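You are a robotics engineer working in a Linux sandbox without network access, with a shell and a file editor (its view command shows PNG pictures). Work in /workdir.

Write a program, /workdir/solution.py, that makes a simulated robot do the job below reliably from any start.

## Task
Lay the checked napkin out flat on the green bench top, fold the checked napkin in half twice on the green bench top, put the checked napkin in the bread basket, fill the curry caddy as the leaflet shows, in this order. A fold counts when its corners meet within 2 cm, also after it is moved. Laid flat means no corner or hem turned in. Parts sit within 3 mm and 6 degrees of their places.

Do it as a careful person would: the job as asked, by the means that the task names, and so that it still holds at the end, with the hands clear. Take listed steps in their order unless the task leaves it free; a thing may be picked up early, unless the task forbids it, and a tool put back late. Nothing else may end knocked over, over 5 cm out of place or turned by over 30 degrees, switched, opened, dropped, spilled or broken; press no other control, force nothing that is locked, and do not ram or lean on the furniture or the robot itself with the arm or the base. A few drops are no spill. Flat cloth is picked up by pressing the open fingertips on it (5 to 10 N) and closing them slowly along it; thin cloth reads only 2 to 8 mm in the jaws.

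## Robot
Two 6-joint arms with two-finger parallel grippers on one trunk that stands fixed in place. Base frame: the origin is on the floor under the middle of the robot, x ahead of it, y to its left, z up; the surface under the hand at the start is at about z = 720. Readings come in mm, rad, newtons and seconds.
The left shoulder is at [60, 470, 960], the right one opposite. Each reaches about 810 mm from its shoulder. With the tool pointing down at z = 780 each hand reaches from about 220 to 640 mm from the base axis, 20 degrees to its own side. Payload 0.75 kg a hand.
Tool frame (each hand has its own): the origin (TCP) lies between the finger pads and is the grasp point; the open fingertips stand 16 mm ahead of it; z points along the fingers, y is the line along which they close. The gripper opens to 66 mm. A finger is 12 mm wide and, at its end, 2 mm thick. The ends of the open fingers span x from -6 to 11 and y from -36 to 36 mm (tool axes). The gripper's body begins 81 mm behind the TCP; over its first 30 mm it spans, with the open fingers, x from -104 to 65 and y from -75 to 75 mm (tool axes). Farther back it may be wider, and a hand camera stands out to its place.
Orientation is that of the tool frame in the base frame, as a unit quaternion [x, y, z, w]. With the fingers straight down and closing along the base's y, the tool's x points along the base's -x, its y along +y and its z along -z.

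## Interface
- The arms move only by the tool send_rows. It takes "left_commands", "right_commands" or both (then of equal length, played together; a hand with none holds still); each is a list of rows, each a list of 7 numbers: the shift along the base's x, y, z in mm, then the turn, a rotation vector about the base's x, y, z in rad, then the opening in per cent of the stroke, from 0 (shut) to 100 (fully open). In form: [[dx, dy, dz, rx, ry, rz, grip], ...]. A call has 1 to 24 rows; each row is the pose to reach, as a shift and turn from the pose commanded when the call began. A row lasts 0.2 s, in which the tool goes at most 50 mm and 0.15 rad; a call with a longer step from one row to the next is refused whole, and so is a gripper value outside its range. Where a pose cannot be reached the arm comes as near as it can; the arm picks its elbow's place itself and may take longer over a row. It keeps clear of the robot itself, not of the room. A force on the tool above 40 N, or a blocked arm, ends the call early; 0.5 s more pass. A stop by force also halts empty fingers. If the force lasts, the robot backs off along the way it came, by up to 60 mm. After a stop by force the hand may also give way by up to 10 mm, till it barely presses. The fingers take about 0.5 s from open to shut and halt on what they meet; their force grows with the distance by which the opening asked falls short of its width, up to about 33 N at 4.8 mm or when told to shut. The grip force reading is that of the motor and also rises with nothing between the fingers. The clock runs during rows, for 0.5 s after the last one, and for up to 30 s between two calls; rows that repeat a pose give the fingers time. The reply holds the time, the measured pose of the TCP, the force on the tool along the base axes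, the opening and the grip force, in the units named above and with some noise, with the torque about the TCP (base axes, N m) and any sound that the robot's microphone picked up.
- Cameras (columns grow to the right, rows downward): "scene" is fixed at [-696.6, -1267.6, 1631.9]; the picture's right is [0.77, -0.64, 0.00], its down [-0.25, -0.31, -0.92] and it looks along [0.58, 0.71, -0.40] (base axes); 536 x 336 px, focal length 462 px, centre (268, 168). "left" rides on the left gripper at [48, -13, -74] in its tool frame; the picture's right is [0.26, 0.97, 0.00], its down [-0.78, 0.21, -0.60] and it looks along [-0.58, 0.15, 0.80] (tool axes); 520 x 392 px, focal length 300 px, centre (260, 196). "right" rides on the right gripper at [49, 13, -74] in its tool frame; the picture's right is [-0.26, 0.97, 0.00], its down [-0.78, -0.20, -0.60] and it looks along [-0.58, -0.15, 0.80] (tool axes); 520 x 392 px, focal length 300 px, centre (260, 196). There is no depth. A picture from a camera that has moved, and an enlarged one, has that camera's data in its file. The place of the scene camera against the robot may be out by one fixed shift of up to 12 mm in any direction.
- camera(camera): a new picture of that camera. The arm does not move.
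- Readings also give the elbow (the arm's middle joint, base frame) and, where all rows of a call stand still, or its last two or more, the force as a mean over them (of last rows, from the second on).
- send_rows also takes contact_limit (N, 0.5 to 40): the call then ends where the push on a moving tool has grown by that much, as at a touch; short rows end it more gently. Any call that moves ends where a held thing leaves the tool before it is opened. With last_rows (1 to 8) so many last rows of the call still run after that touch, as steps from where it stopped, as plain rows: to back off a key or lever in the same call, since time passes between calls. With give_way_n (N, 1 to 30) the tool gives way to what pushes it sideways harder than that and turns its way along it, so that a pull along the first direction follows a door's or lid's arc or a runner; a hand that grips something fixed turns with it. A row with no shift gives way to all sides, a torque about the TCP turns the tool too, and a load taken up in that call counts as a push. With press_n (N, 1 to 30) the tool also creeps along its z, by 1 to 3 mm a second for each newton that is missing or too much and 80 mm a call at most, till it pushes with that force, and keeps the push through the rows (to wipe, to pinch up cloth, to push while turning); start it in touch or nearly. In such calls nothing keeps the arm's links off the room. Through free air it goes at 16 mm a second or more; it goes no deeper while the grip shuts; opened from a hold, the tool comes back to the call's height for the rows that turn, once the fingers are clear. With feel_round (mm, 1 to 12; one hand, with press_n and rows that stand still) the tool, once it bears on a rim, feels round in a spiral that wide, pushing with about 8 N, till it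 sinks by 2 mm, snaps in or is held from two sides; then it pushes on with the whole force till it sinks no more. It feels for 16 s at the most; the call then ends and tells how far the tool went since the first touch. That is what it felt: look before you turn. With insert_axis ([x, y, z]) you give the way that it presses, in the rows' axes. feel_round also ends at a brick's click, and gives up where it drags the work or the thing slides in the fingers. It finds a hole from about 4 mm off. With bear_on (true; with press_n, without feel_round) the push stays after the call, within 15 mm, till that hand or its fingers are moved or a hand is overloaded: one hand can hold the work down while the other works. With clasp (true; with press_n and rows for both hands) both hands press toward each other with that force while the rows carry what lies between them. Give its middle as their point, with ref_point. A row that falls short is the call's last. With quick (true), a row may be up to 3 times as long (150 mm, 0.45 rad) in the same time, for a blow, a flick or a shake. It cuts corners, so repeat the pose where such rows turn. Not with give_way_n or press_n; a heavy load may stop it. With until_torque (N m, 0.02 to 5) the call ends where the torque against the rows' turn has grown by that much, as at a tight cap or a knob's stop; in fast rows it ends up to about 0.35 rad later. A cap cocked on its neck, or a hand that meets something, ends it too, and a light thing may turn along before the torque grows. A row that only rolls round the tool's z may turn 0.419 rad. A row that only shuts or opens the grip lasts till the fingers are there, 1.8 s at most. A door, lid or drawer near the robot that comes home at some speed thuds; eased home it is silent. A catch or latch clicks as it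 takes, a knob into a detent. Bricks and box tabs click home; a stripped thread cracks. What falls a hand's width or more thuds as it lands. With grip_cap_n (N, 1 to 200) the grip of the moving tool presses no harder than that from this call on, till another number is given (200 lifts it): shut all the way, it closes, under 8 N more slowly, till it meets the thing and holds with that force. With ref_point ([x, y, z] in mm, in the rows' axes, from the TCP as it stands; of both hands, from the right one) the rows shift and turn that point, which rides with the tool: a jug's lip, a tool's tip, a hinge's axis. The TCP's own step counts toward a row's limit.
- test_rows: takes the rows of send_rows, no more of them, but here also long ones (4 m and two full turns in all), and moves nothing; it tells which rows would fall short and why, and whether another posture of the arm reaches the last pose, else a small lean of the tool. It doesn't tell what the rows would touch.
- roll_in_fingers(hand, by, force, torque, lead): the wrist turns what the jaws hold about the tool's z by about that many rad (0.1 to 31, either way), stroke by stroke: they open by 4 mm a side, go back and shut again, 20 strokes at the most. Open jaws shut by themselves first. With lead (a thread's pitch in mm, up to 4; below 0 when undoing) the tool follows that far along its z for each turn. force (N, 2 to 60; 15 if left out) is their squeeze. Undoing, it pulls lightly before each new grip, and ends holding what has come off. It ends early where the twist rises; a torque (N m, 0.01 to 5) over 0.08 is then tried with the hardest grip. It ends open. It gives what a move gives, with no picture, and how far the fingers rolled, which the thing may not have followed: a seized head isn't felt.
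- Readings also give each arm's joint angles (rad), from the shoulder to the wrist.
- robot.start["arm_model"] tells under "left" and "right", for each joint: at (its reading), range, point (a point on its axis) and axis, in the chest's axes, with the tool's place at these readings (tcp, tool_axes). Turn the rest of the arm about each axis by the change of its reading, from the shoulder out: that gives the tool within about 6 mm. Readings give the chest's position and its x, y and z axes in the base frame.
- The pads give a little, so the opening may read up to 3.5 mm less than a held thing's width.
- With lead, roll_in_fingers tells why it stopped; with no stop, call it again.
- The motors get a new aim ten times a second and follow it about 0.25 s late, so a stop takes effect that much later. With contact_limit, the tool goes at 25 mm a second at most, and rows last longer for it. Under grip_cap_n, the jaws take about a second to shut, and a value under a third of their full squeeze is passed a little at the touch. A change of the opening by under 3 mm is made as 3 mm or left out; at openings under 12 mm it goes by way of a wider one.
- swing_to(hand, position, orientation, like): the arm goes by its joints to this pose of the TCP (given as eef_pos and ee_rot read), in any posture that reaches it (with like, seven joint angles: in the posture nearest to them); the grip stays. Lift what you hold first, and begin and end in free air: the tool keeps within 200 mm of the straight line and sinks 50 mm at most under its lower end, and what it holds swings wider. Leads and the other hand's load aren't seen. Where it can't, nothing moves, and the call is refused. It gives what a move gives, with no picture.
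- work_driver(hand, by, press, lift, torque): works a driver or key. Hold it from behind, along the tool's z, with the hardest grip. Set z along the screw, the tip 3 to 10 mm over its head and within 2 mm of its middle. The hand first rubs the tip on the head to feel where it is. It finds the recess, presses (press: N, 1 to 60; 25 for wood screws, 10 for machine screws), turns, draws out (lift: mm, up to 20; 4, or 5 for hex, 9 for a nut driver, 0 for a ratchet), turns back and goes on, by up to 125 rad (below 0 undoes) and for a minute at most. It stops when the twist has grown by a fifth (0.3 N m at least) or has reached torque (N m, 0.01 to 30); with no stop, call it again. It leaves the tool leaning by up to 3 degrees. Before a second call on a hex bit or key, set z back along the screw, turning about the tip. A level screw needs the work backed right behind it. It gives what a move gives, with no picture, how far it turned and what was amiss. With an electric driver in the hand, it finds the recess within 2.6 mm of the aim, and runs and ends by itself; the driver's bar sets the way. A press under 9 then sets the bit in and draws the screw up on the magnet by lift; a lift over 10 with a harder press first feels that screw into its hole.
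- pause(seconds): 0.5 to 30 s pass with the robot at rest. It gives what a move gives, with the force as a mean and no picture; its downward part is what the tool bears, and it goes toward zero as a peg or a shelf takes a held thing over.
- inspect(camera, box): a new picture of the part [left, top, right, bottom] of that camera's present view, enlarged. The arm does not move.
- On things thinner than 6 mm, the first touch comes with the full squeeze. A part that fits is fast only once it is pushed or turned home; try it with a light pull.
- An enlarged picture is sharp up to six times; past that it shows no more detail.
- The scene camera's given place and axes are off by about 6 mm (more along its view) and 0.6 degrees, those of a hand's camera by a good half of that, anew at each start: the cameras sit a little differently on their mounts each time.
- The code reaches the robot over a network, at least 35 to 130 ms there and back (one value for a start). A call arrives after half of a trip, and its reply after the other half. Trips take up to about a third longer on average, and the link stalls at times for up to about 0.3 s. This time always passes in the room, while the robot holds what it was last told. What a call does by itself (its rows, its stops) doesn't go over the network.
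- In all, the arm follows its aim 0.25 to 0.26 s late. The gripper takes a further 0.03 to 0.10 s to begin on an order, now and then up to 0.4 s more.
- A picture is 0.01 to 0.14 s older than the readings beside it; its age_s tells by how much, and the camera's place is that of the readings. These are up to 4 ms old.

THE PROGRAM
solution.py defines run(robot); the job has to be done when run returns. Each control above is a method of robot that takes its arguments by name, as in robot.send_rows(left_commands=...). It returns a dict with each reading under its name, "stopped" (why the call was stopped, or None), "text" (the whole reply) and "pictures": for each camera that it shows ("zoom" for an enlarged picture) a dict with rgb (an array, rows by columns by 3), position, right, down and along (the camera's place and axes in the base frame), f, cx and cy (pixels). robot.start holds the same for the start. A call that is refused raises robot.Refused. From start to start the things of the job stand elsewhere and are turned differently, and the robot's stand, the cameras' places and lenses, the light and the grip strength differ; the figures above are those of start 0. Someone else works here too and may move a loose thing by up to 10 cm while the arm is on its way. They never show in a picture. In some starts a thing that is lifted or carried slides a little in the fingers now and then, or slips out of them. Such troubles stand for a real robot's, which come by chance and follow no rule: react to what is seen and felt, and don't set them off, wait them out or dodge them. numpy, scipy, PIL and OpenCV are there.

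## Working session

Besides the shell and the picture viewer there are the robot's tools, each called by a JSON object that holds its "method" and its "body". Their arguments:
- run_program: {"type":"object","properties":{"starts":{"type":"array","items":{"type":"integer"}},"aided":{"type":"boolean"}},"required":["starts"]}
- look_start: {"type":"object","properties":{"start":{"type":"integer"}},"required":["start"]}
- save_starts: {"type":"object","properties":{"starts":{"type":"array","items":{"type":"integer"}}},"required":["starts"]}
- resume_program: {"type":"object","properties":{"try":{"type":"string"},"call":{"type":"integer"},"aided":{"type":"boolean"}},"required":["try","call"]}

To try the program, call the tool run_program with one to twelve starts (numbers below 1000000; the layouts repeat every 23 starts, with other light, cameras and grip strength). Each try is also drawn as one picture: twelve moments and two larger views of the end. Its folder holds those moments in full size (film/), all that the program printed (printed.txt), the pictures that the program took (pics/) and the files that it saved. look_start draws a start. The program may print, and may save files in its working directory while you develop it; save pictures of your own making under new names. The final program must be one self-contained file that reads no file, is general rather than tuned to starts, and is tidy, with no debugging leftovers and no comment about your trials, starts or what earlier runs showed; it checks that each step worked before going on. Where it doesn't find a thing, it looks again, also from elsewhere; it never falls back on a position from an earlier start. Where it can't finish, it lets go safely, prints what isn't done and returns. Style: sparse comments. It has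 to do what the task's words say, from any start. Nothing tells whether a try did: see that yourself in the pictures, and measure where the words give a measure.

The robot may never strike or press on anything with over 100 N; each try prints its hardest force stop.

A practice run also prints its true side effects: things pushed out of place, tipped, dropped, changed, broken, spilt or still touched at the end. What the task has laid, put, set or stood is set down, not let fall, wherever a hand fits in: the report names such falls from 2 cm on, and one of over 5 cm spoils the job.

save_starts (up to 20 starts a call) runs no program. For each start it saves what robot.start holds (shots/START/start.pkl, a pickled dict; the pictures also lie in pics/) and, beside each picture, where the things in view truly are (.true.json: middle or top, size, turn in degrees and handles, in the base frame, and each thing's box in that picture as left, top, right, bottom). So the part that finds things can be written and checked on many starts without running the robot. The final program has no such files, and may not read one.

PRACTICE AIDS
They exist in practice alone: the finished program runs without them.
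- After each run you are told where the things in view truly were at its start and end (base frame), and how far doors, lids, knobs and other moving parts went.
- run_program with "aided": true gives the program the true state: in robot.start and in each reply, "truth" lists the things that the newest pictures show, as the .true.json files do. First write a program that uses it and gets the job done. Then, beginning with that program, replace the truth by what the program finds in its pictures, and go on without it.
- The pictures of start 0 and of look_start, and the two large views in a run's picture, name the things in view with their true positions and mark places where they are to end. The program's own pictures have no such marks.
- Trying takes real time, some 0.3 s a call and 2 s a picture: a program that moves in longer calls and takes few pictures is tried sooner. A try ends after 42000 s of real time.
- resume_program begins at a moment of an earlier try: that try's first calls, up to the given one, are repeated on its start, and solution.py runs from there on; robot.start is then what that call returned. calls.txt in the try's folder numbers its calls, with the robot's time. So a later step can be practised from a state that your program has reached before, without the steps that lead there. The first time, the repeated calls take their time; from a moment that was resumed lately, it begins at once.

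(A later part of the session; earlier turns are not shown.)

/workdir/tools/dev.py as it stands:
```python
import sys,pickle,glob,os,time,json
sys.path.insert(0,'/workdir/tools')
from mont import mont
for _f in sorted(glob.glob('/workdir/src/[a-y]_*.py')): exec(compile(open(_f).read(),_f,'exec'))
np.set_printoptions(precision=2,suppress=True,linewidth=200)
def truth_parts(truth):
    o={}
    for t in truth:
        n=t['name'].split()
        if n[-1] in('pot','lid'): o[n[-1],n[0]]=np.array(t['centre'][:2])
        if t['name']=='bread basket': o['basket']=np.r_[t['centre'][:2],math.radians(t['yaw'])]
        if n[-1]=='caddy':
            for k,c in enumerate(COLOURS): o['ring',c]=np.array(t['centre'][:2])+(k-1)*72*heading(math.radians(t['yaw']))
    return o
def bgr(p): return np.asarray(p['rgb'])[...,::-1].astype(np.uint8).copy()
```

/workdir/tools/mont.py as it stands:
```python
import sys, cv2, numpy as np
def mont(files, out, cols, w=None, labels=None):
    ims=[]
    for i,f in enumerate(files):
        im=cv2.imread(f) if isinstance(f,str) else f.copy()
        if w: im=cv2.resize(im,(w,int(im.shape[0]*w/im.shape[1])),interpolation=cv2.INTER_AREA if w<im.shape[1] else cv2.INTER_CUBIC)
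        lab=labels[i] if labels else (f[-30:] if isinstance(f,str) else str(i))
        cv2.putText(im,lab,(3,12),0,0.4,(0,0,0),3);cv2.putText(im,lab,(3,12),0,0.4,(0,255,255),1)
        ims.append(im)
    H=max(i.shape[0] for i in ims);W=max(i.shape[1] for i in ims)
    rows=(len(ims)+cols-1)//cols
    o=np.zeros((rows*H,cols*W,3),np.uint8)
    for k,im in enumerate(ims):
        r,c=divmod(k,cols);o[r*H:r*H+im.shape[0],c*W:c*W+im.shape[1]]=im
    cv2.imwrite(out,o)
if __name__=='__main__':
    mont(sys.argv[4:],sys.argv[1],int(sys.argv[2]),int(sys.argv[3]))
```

{"method": "run_program", "body": {"starts": [5,8,11,10,3,2], "aided": true}}

```text
start 5: the program ran to its end; ended at 42 s after 42 calls; force stops 0; side effects: none; picture: runs/008_start5/film.png
truly, at the start (base frame, mm): checked napkin middle [328.0, 62.0, 741.0], its own corners [[236.0, 118.0, 721.0], [254.0, -22.0, 721.0], [392.0, -21.0, 721.0], [351.0, 187.0, 721.0]], 29% lying open; green bench top top [490.0, 63.0, 720.0], turned -90.0 degrees; roti basket top [413.0, -223.0, 724.0], turned -81.0 degrees; curry caddy middle [385.0, 378.0, 732.0], turned -90.0 degrees; yellow dhal pot middle [275.0, 240.0, 741.0], turned -90.0 degrees; yellow pot lid middle [217.0, 379.0, 732.0], turned -152.0 degrees; red curry pot middle [476.0, 339.0, 741.0], turned -140.0 degrees; red pot lid middle [254.0, 577.0, 732.0], turned 66.0 degrees; green chutney pot middle [354.0, 544.0, 741.0], turned 106.0 degrees; green pot lid middle [239.0, 472.0, 732.0], turned 26.0 degrees; bread basket middle [413.0, -223.0, 737.0], turned -81.0 degrees; leaflet middle [690.0, 278.0, 853.0], turned -90.0 degrees
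truly, at the end (base frame, mm): checked napkin middle [422.0, 45.0, 727.0], its own corners [[472.0, 149.0, 721.0], [542.0, -61.0, 742.0], [336.0, -80.0, 721.0], [317.0, 206.0, 726.0]], 50% lying open; green bench top top [490.0, 63.0, 720.0], turned -90.0 degrees; roti basket top [413.0, -223.0, 724.0], turned -81.0 degrees; curry caddy middle [385.0, 378.0, 732.0], turned -90.0 degrees; yellow dhal pot middle [275.0, 240.0, 741.0], turned -90.0 degrees; yellow pot lid middle [217.0, 379.0, 732.0], turned -152.0 degrees; red curry pot middle [476.0, 339.0, 741.0], turned -140.0 degrees; red pot lid middle [254.0, 577.0, 732.0], turned 66.0 degrees; green chutney pot middle [354.0, 544.0, 741.0], turned 106.0 degrees; green pot lid middle [239.0, 472.0, 732.0], turned 26.0 degrees; bread basket middle [413.0, -223.0, 737.0], turned -81.0 degrees

start 8: the program ran to its end; ended at 16 s after 13 calls; force stops 0; side effects: roti napkin is still touched; picture: runs/008_start8/film.png
truly, at the start (base frame, mm): checked napkin middle [462.0, 57.0, 739.0], its own corners [[354.0, 78.0, 721.0], [396.0, -33.0, 725.0], [544.0, -14.0, 721.0], [531.0, 199.0, 721.0]], 28% lying open; green bench top top [590.0, 63.0, 720.0], turned -90.0 degrees; roti basket top [385.0, -232.0, 724.0], turned -89.0 degrees; curry caddy middle [571.0, 323.0, 732.0], turned 23.0 degrees; yellow dhal pot middle [394.0, 492.0, 741.0], turned 61.0 degrees; red curry pot middle [409.0, 266.0, 741.0], turned -93.0 degrees; red pot lid middle [306.0, 451.0, 732.0], turned 118.0 degrees; green chutney pot middle [590.0, 476.0, 741.0], turned -163.0 degrees; green pot lid middle [320.0, 309.0, 732.0], turned 76.0 degrees; bread basket middle [385.0, -232.0, 737.0], turned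 -89.0 degrees
truly, at the end (base frame, mm): checked napkin middle [461.0, 55.0, 738.0], its own corners [[354.0, 78.0, 721.0], [396.0, -33.0, 725.0], [547.0, -10.0, 726.0], [540.0, 208.0, 721.0]], 30% lying open; green bench top top [590.0, 63.0, 720.0], turned -90.0 degrees; curry caddy middle [571.0, 323.0, 732.0], turned 23.0 degrees; yellow dhal pot middle [394.0, 492.0, 741.0], turned 61.0 degrees; yellow pot lid middle [327.0, 208.0, 732.0], turned -109.0 degrees; red curry pot middle [409.0, 266.0, 741.0], turned -93.0 degrees; red pot lid middle [306.0, 451.0, 732.0], turned 118.0 degrees; green chutney pot middle [590.0, 476.0, 741.0], turned -163.0 degrees; green pot lid middle [320.0, 309.0, 732.0], turned 76.0 degrees; bread basket middle [385.0, -232.0, 737.0], turned -89.0 degrees; leaflet middle [811.0, 355.0, 853.0], turned -88.0 degrees

start 11: the program ran to its end; ended at 35 s after 33 calls; force stops 0; side effects: none; picture: runs/008_start11/film.png
truly, at the start (base frame, mm): checked napkin middle [441.0, 77.0, 740.0], its own corners [[355.0, 129.0, 721.0], [367.0, 1.0, 723.0], [521.0, -20.0, 721.0], [516.0, 198.0, 721.0]], 27% lying open; green bench top top [540.0, 63.0, 720.0], turned -90.0 degrees; roti basket top [445.0, -289.0, 724.0], turned -78.0 degrees; curry caddy middle [565.0, 319.0, 732.0], turned 59.0 degrees; yellow dhal pot middle [393.0, 512.0, 741.0], turned 108.0 degrees; yellow pot lid middle [251.0, 254.0, 732.0], turned -99.0 degrees; red curry pot middle [362.0, 237.0, 741.0], turned -79.0 degrees; red pot lid middle [256.0, 578.0, 732.0], turned 130.0 degrees; green chutney pot middle [379.0, 373.0, 741.0], turned 36.0 degrees; green pot lid middle [240.0, 426.0, 732.0], turned -177.0 degrees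; bread basket middle [445.0, -289.0, 737.0], turned -78.0 degrees
truly, at the end (base frame, mm): checked napkin middle [379.0, 30.0, 728.0], its own corners [[499.0, 198.0, 721.0], [493.0, -71.0, 726.0], [257.0, -149.0, 723.0], [310.0, 151.0, 722.0]], 61% lying open; green bench top top [540.0, 63.0, 720.0], turned -90.0 degrees; roti basket top [445.0, -289.0, 724.0], turned -78.0 degrees; curry caddy middle [565.0, 319.0, 732.0], turned 59.0 degrees; yellow dhal pot middle [393.0, 512.0, 741.0], turned 108.0 degrees; yellow pot lid middle [251.0, 254.0, 732.0], turned -99.0 degrees; red curry pot middle [362.0, 237.0, 741.0], turned -79.0 degrees; red pot lid middle [256.0, 578.0, 732.0], turned 130.0 degrees; green chutney pot middle [379.0, 373.0, 741.0], turned 36.0 degrees; green pot lid middle [240.0, 426.0, 732.0], turned -177.0 degrees; bread basket middle [445.0, -289.0, 737.0], turned -78.0 degrees

start 10: the program ran to its end; ended at 16 s after 13 calls; force stops 0; side effects: roti napkin is still touched; picture: runs/008_start10/film.png
truly, at the start (base frame, mm): checked napkin middle [444.0, 55.0, 739.0], its own corners [[378.0, 92.0, 725.0], [399.0, -36.0, 721.0], [522.0, -16.0, 721.0], [476.0, 213.0, 738.0]], 26% lying open; green bench top top [590.0, 63.0, 720.0], turned -90.0 degrees; roti basket top [521.0, -205.0, 724.0], turned -56.0 degrees; curry caddy middle [507.0, 327.0, 732.0], turned -92.0 degrees; yellow dhal pot middle [356.0, 362.0, 741.0], turned -79.0 degrees; yellow pot lid middle [280.0, 109.0, 732.0], turned 7.0 degrees; red curry pot middle [387.0, 446.0, 741.0], turned -147.0 degrees; red pot lid middle [385.0, 225.0, 732.0], turned 159.0 degrees; green chutney pot middle [311.0, 576.0, 741.0],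 turned -25.0 degrees; green pot lid middle [485.0, 525.0, 732.0], turned -61.0 degrees; bread basket middle [521.0, -205.0, 737.0], turned -56.0 degrees
truly, at the end (base frame, mm): checked napkin middle [445.0, 51.0, 735.0], its own corners [[374.0, 90.0, 724.0], [404.0, -35.0, 721.0], [512.0, -34.0, 721.0], [481.0, 217.0, 721.0]], 28% lying open; green bench top top [590.0, 63.0, 720.0], turned -90.0 degrees; roti basket top [521.0, -205.0, 724.0], turned -56.0 degrees; curry caddy middle [507.0, 327.0, 732.0], turned -92.0 degrees; yellow dhal pot middle [356.0, 362.0, 741.0], turned -79.0 degrees; yellow pot lid middle [280.0, 109.0, 732.0], turned 7.0 degrees; red curry pot middle [387.0, 446.0, 741.0], turned -147.0 degrees; red pot lid middle [385.0, 225.0, 732.0], turned 159.0 degrees; green chutney pot middle [311.0, 576.0, 741.0], turned -25.0 degrees; green pot lid middle [485.0, 525.0, 732.0], turned -61.0 degrees; bread basket middle [521.0, -205.0, 737.0], turned -56.0 degrees; leaflet middle [735.0, 288.0, 853.0], turned -93.0 degrees

start 3: the program ran to its end; ended at 21 s after 13 calls; force stops 0; side effects: roti napkin is still touched; picture: runs/008_start3/film.png
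truly, at the start (base frame, mm): checked napkin middle [385.0, 3.0, 742.0], its own corners [[296.0, 25.0, 723.0], [348.0, -69.0, 721.0], [495.0, -57.0, 721.0], [352.0, 89.0, 721.0]], 22% lying open; green bench top top [540.0, 63.0, 720.0], turned -90.0 degrees; roti basket top [477.0, -330.0, 724.0], turned -125.0 degrees; curry caddy middle [522.0, 393.0, 732.0], turned 159.0 degrees; yellow dhal pot middle [313.0, 364.0, 741.0], turned -73.0 degrees; yellow pot lid middle [245.0, 219.0, 732.0], turned 65.0 degrees; red curry pot middle [337.0, 211.0, 741.0], turned -99.0 degrees; red pot lid middle [245.0, 440.0, 732.0], turned 0.0 degrees; green chutney pot middle [433.0, 548.0, 741.0], turned -120.0 degrees; green pot lid middle [314.0, 539.0, 732.0], turned 134.0 degrees; leaflet middle [770.0, 332.0, 853.0], turned -90.0 degrees
truly, at the end (base frame, mm): checked napkin middle [382.0, 6.0, 739.0], its own corners [[293.0, 21.0, 723.0], [348.0, -70.0, 721.0], [496.0, -55.0, 721.0], [378.0, 101.0, 722.0]], 23% lying open; roti basket top [477.0, -330.0, 724.0], turned -125.0 degrees; curry caddy middle [522.0, 393.0, 732.0], turned 159.0 degrees; yellow dhal pot middle [313.0, 364.0, 741.0], turned -73.0 degrees; yellow pot lid middle [245.0, 219.0, 732.0], turned 65.0 degrees; red curry pot middle [337.0, 211.0, 741.0], turned -99.0 degrees; red pot lid middle [245.0, 440.0, 732.0], turned 0.0 degrees; green chutney pot middle [433.0, 548.0, 741.0], turned -120.0 degrees; green pot lid middle [314.0, 539.0, 732.0], turned 134.0 degrees; bread basket middle [477.0, -330.0, 737.0], turned -125.0 degrees

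start 2: the program ran to its end; ended at 12 s after 13 calls; force stops 0; side effects: none; picture: runs/008_start2/film.png
truly, at the start (base frame, mm): checked napkin middle [413.0, 53.0, 741.0], its own corners [[310.0, 75.0, 721.0], [386.0, 5.0, 720.0], [525.0, 5.0, 721.0], [408.0, 103.0, 734.0]], 21% lying open; green bench top top [540.0, 113.0, 720.0], turned -90.0 degrees; roti basket top [484.0, -252.0, 724.0], turned -122.0 degrees; curry caddy middle [513.0, 512.0, 732.0], turned -1.0 degrees; yellow dhal pot middle [266.0, 585.0, 741.0], turned 102.0 degrees; yellow pot lid middle [543.0, 352.0, 732.0], turned -40.0 degrees; red curry pot middle [372.0, 245.0, 741.0], turned -47.0 degrees; red pot lid middle [266.0, 352.0, 732.0], turned 79.0 degrees; green chutney pot middle [330.0, 497.0, 741.0], turned 140.0 degrees; green pot lid middle [243.0, 464.0, 732.0], turned -87.0 degrees; bread basket middle [484.0, -252.0, 737.0], turned -122.0 degrees
truly, at the end (base frame, mm): checked napkin middle [413.0, 53.0, 741.0], its own corners [[310.0, 75.0, 721.0], [386.0, 5.0, 720.0], [525.0, 5.0, 721.0], [408.0, 103.0, 734.0]], 21% lying open; green bench top top [540.0, 113.0, 720.0], turned -90.0 degrees; roti basket top [484.0, -252.0, 724.0], turned -122.0 degrees; curry caddy middle [513.0, 512.0, 732.0], turned -1.0 degrees; yellow dhal pot middle [266.0, 585.0, 741.0], turned 102.0 degrees; yellow pot lid middle [543.0, 352.0, 732.0], turned -40.0 degrees; red curry pot middle [372.0, 245.0, 741.0], turned -47.0 degrees; red pot lid middle [266.0, 352.0, 732.0], turned 79.0 degrees; green chutney pot middle [330.0, 497.0, 741.0], turned 140.0 degrees; green pot lid middle [243.0, 464.0, 732.0], turned -87.0 degrees; bread basket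 middle [484.0, -252.0, 737.0], turned -122.0 degrees
```

```bash
cd /workdir; for s in 5 11; do echo == $s; cut -c1-170 runs/008_start$s/log.txt; done
```

```text
== 5
centre [460.  70.]
NAP heap call 3 t=3 [[236, 118, 1], [254, -22, 1], [392, -21, 1], [351, 187, 1]] 0.29 66.0 sides [141. 138. 212. 134.]
spot left [351. 187. 721.] [366. 174.] ridge-inward -87.64392043225969 lean 0.0
spot right [392. -21. 721.] [404.   2.] ridge-inward -86.16834784543295 lean 2.8647889756540748
  pinch low l [365.4 175.9   6.4] err [-0.6  1.9 -1.6] F [-2.3, 2.9, 1.6] open 33.9 0.0
  pinch low r [402.6  -0.8   6. ] err [-1.4 -2.8 -2. ] F [-6.3, -7.9, 0.8] open 34.4 0.1
  pinch touch l [367.9 173.6  -3.6] err [ 1.9 -0.4 -3.6] F [-3.23, 2.94, 5.24] open 34.2 1.1
  pinch touch r [405.1   2.6   1.9] err [1.1 0.6 1.9] F [-5.16, -7.02, 4.82] open 34.2 0.0
  pinch shut l [369.9 171.5  -3.6] err [ 3.9 -2.5 -3.6] F [-1.8, 1.61, 7.18] open 1.7 25.1
  pinch shut r [406.7   5.8   2. ] err [2.7 3.8 2. ] F [-2.65, -3.48, 7.35] open 2.2 25.0
  pinch up l [359.7 180.1  21.5]  F [2.2, -2.4, -2.8] open 1.7 24.6
  pinch up r [397.2  -5.2  11.7]  F [6.2, 8.9, -2.8] open 2.0 24.9
NAP pinched call 14 t=14 [[236, 118, 1], [254, -22, 1], [394, -15, 10], [357, 181, 19]] 0.31 66.0 sides [141. 140. 200. 138.]
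NAP hang call 17 t=19 [[416, 40, 71], [448, -52, 61], [468, -35, 319], [467, 179, 332]] 0.24 347.0 sides [ 98. 259. 214. 300.]
  stretch112 l [472.1 181.  324.6]  F [7.85, -5.66, 3.18] open 1.7 25.9
  stretch112 r [471.2 -44.8 333.7]  F [5.51, 5.7, 2.2] open 2.0 25.2
NAP stretch call 20 t=21 [[425, 48, 62], [474, -50, 71], [468, -52, 329], [464, 189, 324]] 0.2 348.0 sides [110. 258. 241. 300.]
   gap 226.02610484025791
  stretch120 l [468.9 189.9 329.7]  F [7.34, -5.22, 3.21] open 1.7 24.8
  stretch120 r [469.8 -48.3 328. ]  F [6.88, 7.57, 3.66] open 2.0 24.4
NAP stretch call 23 t=24 [[425, 60, 66], [468, -57, 66], [467, -55, 323], [461, 198, 329]] 0.18 350.0 sides [125. 257. 253. 299.]
   gap 238.18184225676296
  stretch127 l [467.9 193.8 331.2]  F [7.43, -7.16, 3.14] open 1.7 24.8
  stretch127 r [465.6 -54.3 335.5]  F [-5.9, -3.61, -3.79] open 2.0 25.1
NAP stretch call 26 t=26 [[348, 127, 64], [462, -68, 74], [463, -61, 331], [460, 202, 330]] 0.16 352.0 sides [226. 257. 263. 298.]
   gap 248.15277108961436
  stretch134 l [464.2 195.5 330.4]  F [6.99, -9.78, 2.88] open 1.7 24.7
  stretch134 r [465.5 -55.  326. ]  F [2.4, 7.3, 0.3] open 2.0 25.2
NAP stretch call 29 t=28 [[343, 135, 63], [461, -66, 65], [462, -62, 322], [456, 204, 330]] 0.16 351.0 sides [233. 257. 266. 298.]
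   gap 250.52195238414328
NAP before lay call 31 t=30 [[525, 189, 11], [649, -41, 11], [643, -58, 271], [636, 202, 280]] 0.18 305.0 sides [261. 261. 260. 291.]
  laid l [329.6 201.4  16. ] err [-0.4  6.1 10. ] F [-0.3, -6.6, -0.1] open 1.7 25.2
  laid r [330.8 -59.6  18. ] err [ 0.8 -4.3 12. ] F [3.2, 11.9, -0.7] open 2.2 25.0
NAP laid call 33 t=35 [[473, 149, 1], [544, -62, 23], [331, -72, 1], [325, 201, 12]] 0.49 36.0 sides [224. 214. 273. 157.]
NAP released call 40 t=38 [[472, 149, 1], [542, -61, 22], [336, -80, 1], [317, 206, 6]] 0.5 30.0 sides [222. 208. 287. 165.]
== 11
centre [410.  30.]
NAP heap call 3 t=3 [[355, 129, 1], [367, 1, 3], [521, -20, 1], [516, 198, 1]] 0.27 75.0 sides [129. 155. 218. 175.]
spot left [516. 198. 721.] [516. 175.] ridge-inward 89.50416804847774 lean 0.0
spot right [521. -20. 721.] [525.   1.] ridge-inward -80.54607692535589 lean 34.37746770784941
  pinch low l [518.9 180.1   7.4] err [ 2.9  5.1 -0.6] F [-2.3, 0.9, 1.3] open 34.1 0.0
  pinch low r [525.    4.1  10.4] err [-0.   3.1  2.4] F [-4.5, -6.3, 4.3] open 34.0 0.1
  pinch touch l [520.  179.2  -8.3] err [ 4.   4.2 -8.3] F [-4.58, 3.14, 2.29] open 34.0 0.1
  pinch touch r [529.8  10.7  10.8] err [ 4.8  9.7 10.8] F [-5.05, -6.83, 5.88] open 34.1 0.1
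  pinch shut l [523.5 177.5  -8.5] err [ 7.5  2.5 -8.5] F [-3.74, 1.98, 7.17] open 1.8 27.0
  pinch shut r [534.1  14.9  10.4] err [ 9.1 13.9 10.4] F [-4.24, -5.9, 7.61] open 1.6 26.7
  pinch up l [509.6 178.   15. ]  F [5.7, -3.7, -3.0] open 1.8 27.0
  pinch up r [519.8  -5.1  10.3]  F [5.1, 6.9, -2.2] open 1.6 26.8
NAP pinched call 14 t=15 [[355, 129, 1], [367, 1, 3], [511, -20, 0], [505, 179, 16]] 0.24 71.0 sides [129. 146. 200. 159.]
NAP hang call 17 t=20 [[340, 115, 63], [412, -80, 17], [508, -110, 307], [463, 127, 334]] 0.18 357.0 sides [213. 307. 243. 298.]
  stretch112 l [463.7 128.3 326.3]  F [6.51, -17.07, 2.85] open 2.0 26.9
  stretch112 r [461.9 -70.3 339.2]  F [-1.94, 8.48, -3.69] open 1.7 26.8
NAP stretch call 20 t=22 [[369, 131, 43], [424, -97, 30], [505, -97, 314], [457, 130, 324]] 0.17 354.0 sides [235. 295. 232. 294.]
   gap 199.07396024682896
NAP before lay call 22 t=24 [[535, 192, 5], [491, -99, 1], [629, -70, 236], [591, 128, 284]] 0.24 312.0 sides [294. 274. 207. 292.]
  laid l [284.7 131.5  23.8] err [ 4.7  1.9 17.8] F [0.7, -17.5, -1.9] open 2.0 26.8
  laid r [284.7 -69.3  22.5] err [ 4.7  0.3 16.5] F [3.4, 20.1, 0.7] open 4.1 27.1
NAP laid call 24 t=29 [[499, 198, 1], [493, -71, 6], [313, -122, 5], [280, 139, 20]] 0.59 47.0 sides [269. 187. 264. 228.]
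NAP released call 31 t=32 [[499, 198, 1], [493, -71, 6], [257, -149, 3], [310, 151, 2]] 0.61 46.0 sides [269. 249. 305. 195.]
```

```bash
cd /workdir && cat > tools/sh.py <<'E'
# sh.py run 'starts' 'regex on "cam tag"' cols w
import sys,re; sys.path.insert(0,'/workdir/tools')
from dev import *
ims=[];lab=[]
for s in sys.argv[2].split(','):
    d=glob.glob(f'/workdir/runs/{sys.argv[1]}_*start{s}')+glob.glob(f'/workdir/runs/{sys.argv[1]}_*start{s}_*')
    for p in pickle.load(open(d[0]+'/log.pkl','rb')):
        name=f"{p['cam']} {p['tag']}"
        if re.search(sys.argv[3],name):
            ims.append(cv2.resize(bgr(p),(520,392)) if p['cam']!='scene' else bgr(p)); lab.append(f"{s} {name} #{p['n']}")
print(len(ims)); mont(ims,'/workdir/view/a.png',int(sys.argv[4]),int(sys.argv[5]),lab)
E
python3 tools/sh.py 008 5 '.' 5 390; for s in 8 10 3 2; do echo == $s; grep -v NAP runs/008_start$s/log.txt | cut -c1-130; done
```

```text
20
== 8
centre [410.  30.]
spot left [531. 199. 721.] [531. 184.] ridge-inward 0.7525580046307775 lean 0.0
spot right [544. -14. 721.] [521.  -5.] ridge-inward -46.03373710686216 lean 37.24225668350352
  pinch low l [529.5 182.9   5.7] err [-1.5 -1.1 -2.3] F [-6.3, 3.2, 2.0] open 34.0 0.0
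  pinch low r [523.5  -4.3   9.6] err [2.5 0.7 1.6] F [-1.2, -1.4, 2.5] open 34.0 0.0
  pinch touch l [532.7 181.2   5.1] err [ 1.7 -2.8  5.1] F [-5.6, 3.16, 6.33] open 33.9 0.1
  pinch touch r [527.5   3.4   9.5] err [6.5 8.4 9.5] F [-4.71, -4.27, 5.47] open 34.0 0.3
  pinch shut l [536.8 180.8   5.4] err [ 5.8 -3.2  5.4] F [-2.68, 1.24, 7.58] open 0.0 26.2
  pinch shut r [528.   10.6   9.6] err [ 7.  15.6  9.6] F [-4.17, -3.81, 7.95] open 1.5 33.3
  pinch up l [522.4 190.2  14.7]  F [5.9, -3.3, -1.9] open 0.0 25.4
  pinch up r [510.9  -9.5   9.3]  F [4.8, 3.1, -2.6] open 1.5 33.2
== 10
centre [430.  75.]
spot left [476. 213. 738.] [484. 201.] ridge-inward -1.220473367526007 lean 0.0
spot right [522. -16. 721.] [510.   8.] ridge-inward 50.566785402286676 lean 40.10704565915764
  pinch low l [484.9 203.1   6.9] err [ 0.9  2.1 -1.1] F [-1.8, 1.0, 2.2] open 34.0 0.1
  pinch low r [511.1   8.6  10. ] err [1.1 0.6 2. ] F [-2.9, -5.6, 2.4] open 34.0 0.1
  pinch touch l [485.2 203.4   4.5] err [1.2 2.4 4.5] F [-5.52, 3.12, 7.63] open 33.4 0.1
  pinch touch r [517.5  17.6   9.1] err [7.5 9.6 9.1] F [-4.25, -5.9, 5.26] open 34.0 0.1
  pinch shut l [489.1 201.6  -6.3] err [ 5.1  0.6 -6.3] F [-3.19, 1.79, 6.16] open 0.0 18.2
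  pinch shut r [521.6  23.5   9.1] err [11.6 15.5  9.1] F [-3.8, -4.07, 8.0] open 0.0 18.5
  pinch up l [478.8 206.1  18.4]  F [4.7, -2.8, -2.5] open 0.0 18.1
  pinch up r [506.6   0.2   9.3]  F [4.4, 5.8, -3.0] open 0.0 19.2
== 3
centre [410.  10.]
spot left [352.  89. 721.] [365.  81.] ridge-inward -88.63150317731785 lean 0.0
spot right [495. -57. 721.] [472. -40.] ridge-inward 88.4639178063148 lean 5.729577951308201
  pinch low l [366.2  83.3   7. ] err [ 1.2  2.3 -1. ] F [-2.1, 2.3, 1.7] open 33.4 0.1
  pinch low r [470.7 -39.5   7.7] err [-1.3  0.5 -0.3] F [-6.1, -5.8, 3.6] open 34.2 0.0
  pinch touch l [367.6  81.2  -4.8] err [ 2.6  0.2 -4.8] F [-2.97, 3.34, 4.66] open 33.8 0.8
  pinch touch r [473.1 -37.    7.6] err [1.1 3.  7.6] F [-5.36, -5.51, 6.0] open 34.2 0.0
  pinch shut l [369.5  79.9  -4.8] err [ 4.5 -1.1 -4.8] F [-1.82, 1.65, 7.67] open 2.7 4.0
  pinch shut r [477.9 -35.3   7.7] err [5.9 4.7 7.7] F [1.39, 1.04, 7.86] open 0.0 25.3
  pinch up l [360.4  88.2  17.6]  F [2.8, -3.4, -2.8] open 1.9 32.7
  pinch up r [464.  -46.4  11.5]  F [7.1, 6.4, -3.2] open 0.0 26.0
== 2
centre [410.  60.]
spot left [408. 103. 734.] [408. 103.] ridge-inward 2.382684311009834 lean 0.0
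spot right [525.   5. 721.] [507.  22.] ridge-inward 33.41363047748134 lean 40.10704565915764
   call 4 t=5.9 ['stops so far: 1', 'stopped in row 10 (left hand): the arm was blocked (arm near the other arm); the commanded po
   call 5 t=7.1 ['right hand out of reach, approached as far as the arm can: row 3 (row 3: the arm would meet the other arm; short
   call 6 t=7.8 ['right hand out of reach, approached as far as the arm can: row 1 (row 1: the arm would meet the other arm; short
  pinch low l [411.  103.2  76.7] err [ 3.   0.2 68.7] F [-2.5, 4.0, 6.4] open 33.9 0.0
  pinch low r [505.2  10.8  87.5] err [ -1.8 -11.2  79.5] F [-1.8, -4.6, -4.1] open 33.9 0.0
   call 7 t=9.6 ['stops so far: 1']
  pinch touch l [415.6 109.   67.5] err [ 7.6  6.  67.5] F [0.08, 2.89, 4.06] open 33.9 0.1
  pinch touch r [512.4  18.5  77.6] err [ 5.4 -3.5 77.6] F [-5.48, -8.17, -1.18] open 33.9 0.1
   call 10 t=11.6 ['stops so far: 1']
  pinch shut l [418.6 111.9  59.5] err [10.6  8.9 59.5] F [2.82, 2.87, 2.82] open 0.0 21.2
  pinch shut r [516.4  22.4  69.9] err [ 9.4  0.4 69.9] F [-7.26, -8.99, 0.14] open 0.0 21.3
   call 11 t=12.4 ['left hand out of reach, approached as far as the arm can: row 1 (row 1: the arm would meet the other arm; shor
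  pinch up l [417.1 112.6  54.4]  F [2.6, 0.8, -0.2] open 0.0 21.6
  pinch up r [517.5  23.6  64.6]  F [-0.2, -0.8, 2.2] open 0.0 21.1
```

View /workdir/view/a.png

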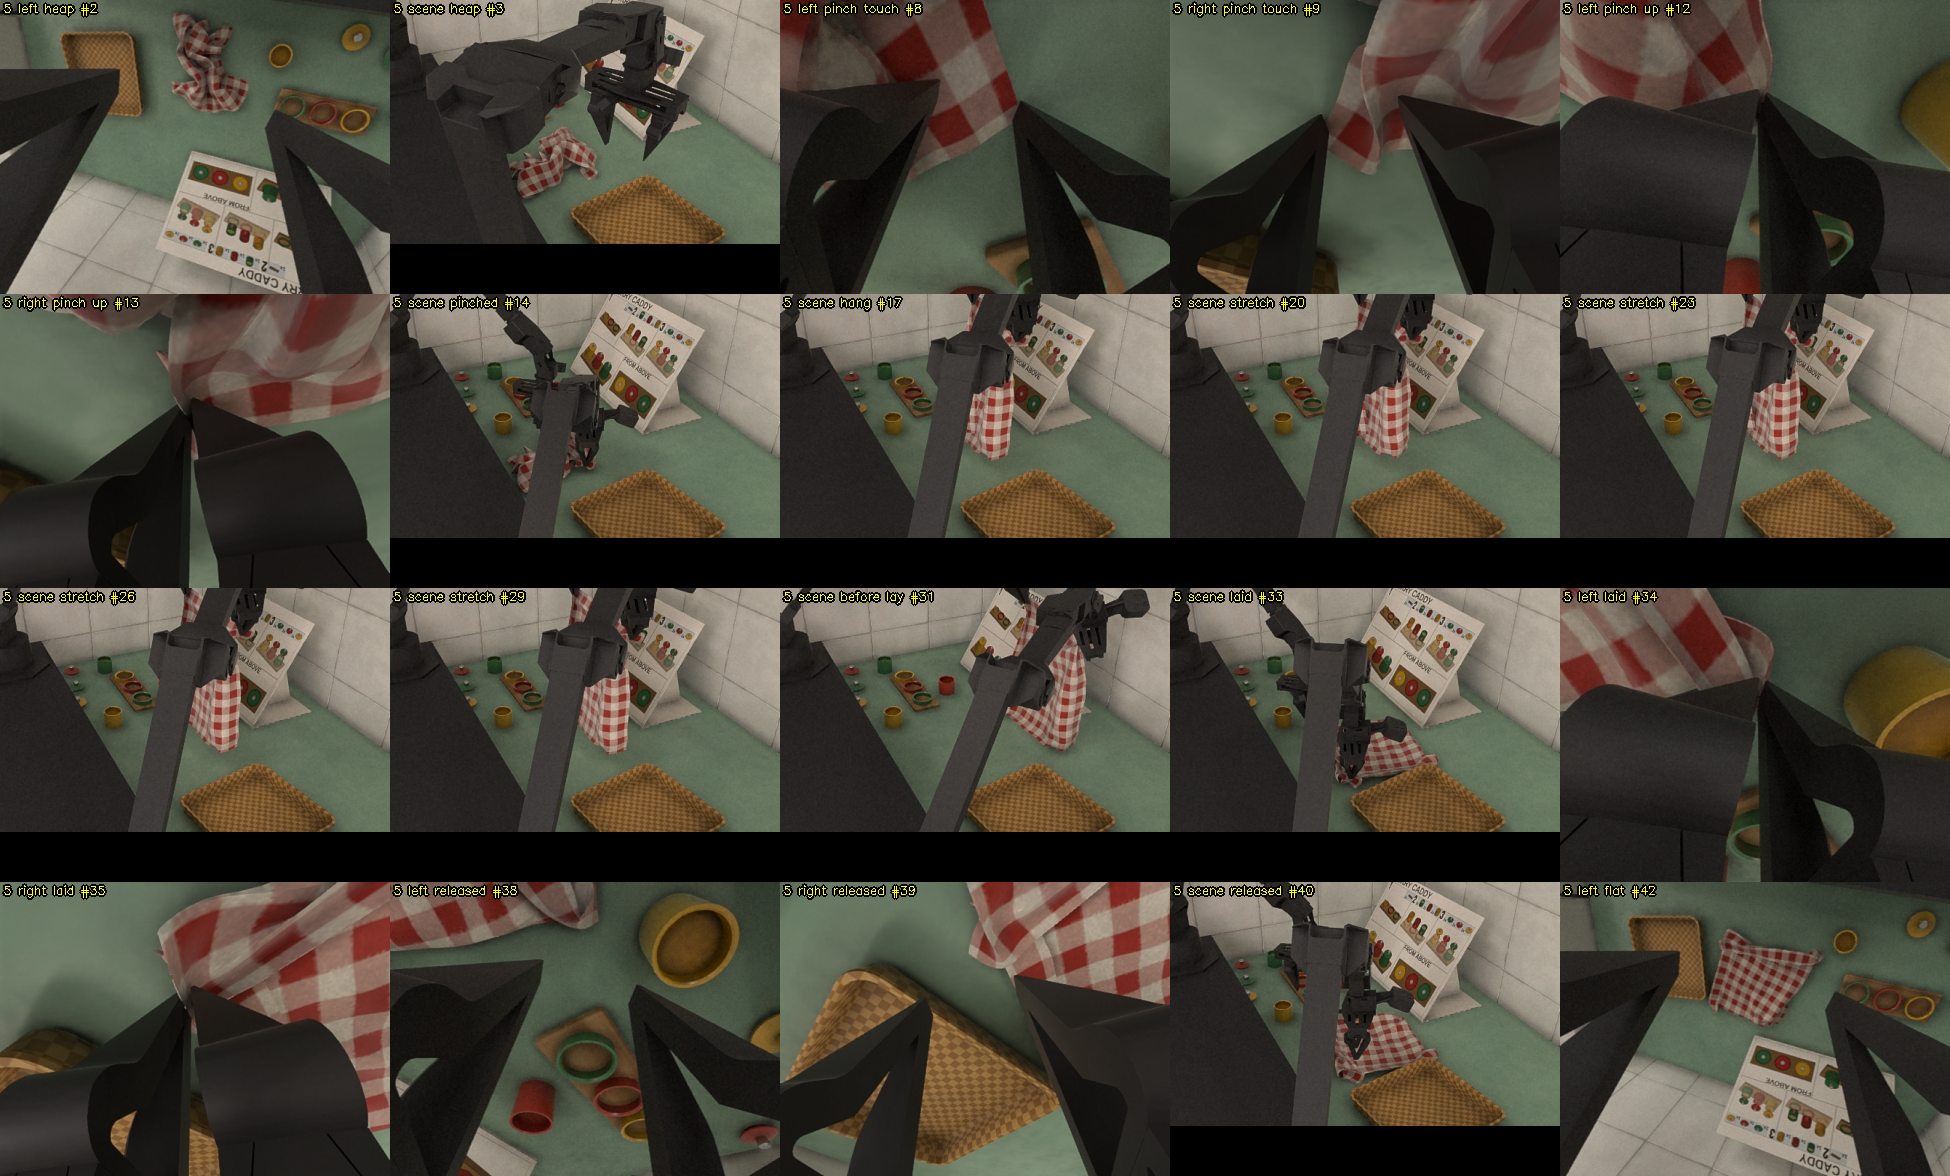

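```bash
cd /workdir && python3 - <<'E'
import sys; sys.path.insert(0,'/workdir/tools')
from dev import *
ims=[]
for s in (5,11):
    L=pickle.load(open(f'runs/008_start{s}/log.pkl','rb'))
    for p in L:
        if p['tag'] in('before lay',) : ims.append(cv2.resize(bgr(p)[40:300,120:470],(700,520),interpolation=cv2.INTER_CUBIC))
    p=[p for p in L if p['tag']=='stretch'][-1]; ims.append(cv2.resize(bgr(p)[40:300,120:470],(700,520),interpolation=cv2.INTER_CUBIC))
    p=L[-1]; ims.append(cv2.resize(bgr(p)[20:220,130:400],(700,520),interpolation=cv2.INTER_CUBIC))
mont(ims,'view/a.png',3,600)
E
ls runs/008_start5 runs/008_start5/film; head -c 1200 runs/008_start5/calls.txt
```

```text
runs/008_start5:
calls.txt
film
film.png
log.pkl
log.txt
pics
printed.txt
solution.py

runs/008_start5/film:
00_0s.png
01_5s.png
02_5s.png
03_13s.png
04_19s.png
05_25s.png
06_25s.png
07_30s.png
08_37s.png
09_42s.png
10_42s.png
11_42s.png
1 2.7 s send_rows
2 2.8 s camera
3 3.0 s inspect
4 5.5 s send_rows
5 7.1 s send_rows
6 8.1 s send_rows
7 9.9 s send_rows
8 10.0 s camera
9 10.2 s camera
10 13.2 s send_rows
11 14.4 s send_rows
12 14.5 s camera
13 14.7 s camera
14 14.8 s inspect
15 17.2 s send_rows
16 18.9 s send_rows
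17 19.0 s inspect
18 20.2 s send_rows
19 21.2 s send_rows
20 21.3 s inspect
21 22.5 s send_rows
22 23.6 s send_rows
23 23.7 s inspect
24 24.9 s send_rows
25 25.9 s send_rows
26 26.0 s inspect
27 27.3 s send_rows
28 28.3 s send_rows
29 28.4 s inspect
30 30.4 s send_rows
31 30.5 s inspect
32 35.0 s send_rows
33 35.1 s inspect
34 35.3 s camera
35 35.4 s camera
36 36.9 s send_rows
37 38.1 s send_rows
38 38.2 s camera
39 38.3 s camera
40 38.5 s inspect
41 42.1 s send_rows
42 42.2 s camera
```

View /workdir/view/a.png

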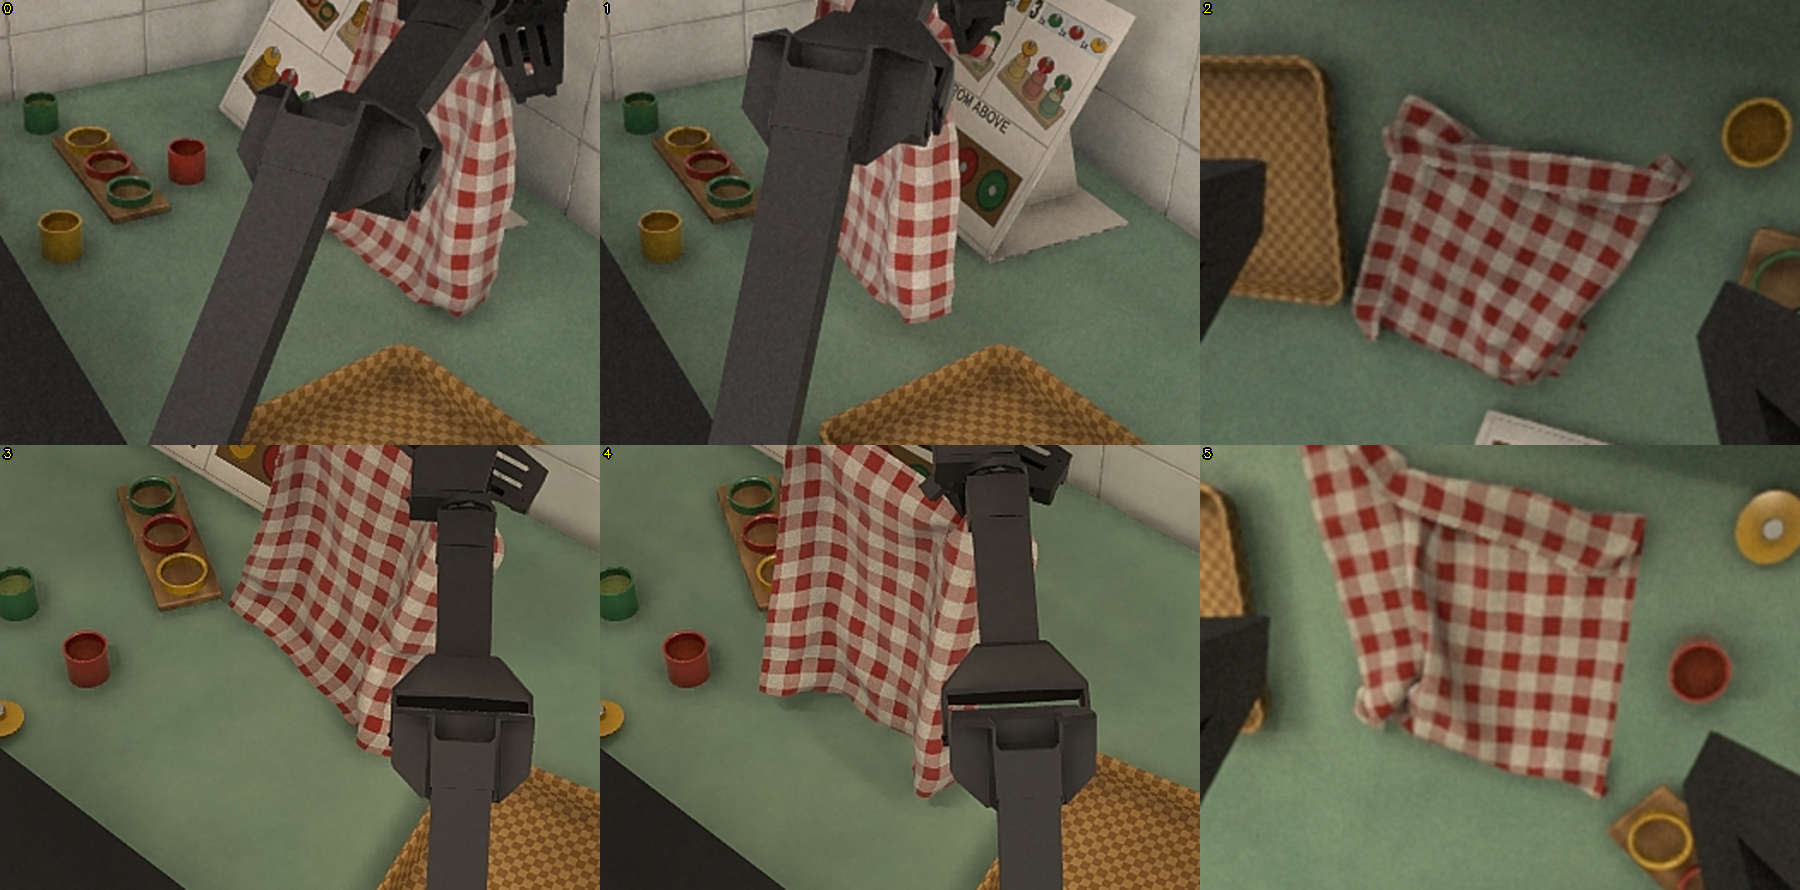

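```bash
cd /workdir && python3 tools/sh.py 008 8,10,3,11 'pinch (touch|up)' 4 400
```

```text
16
```

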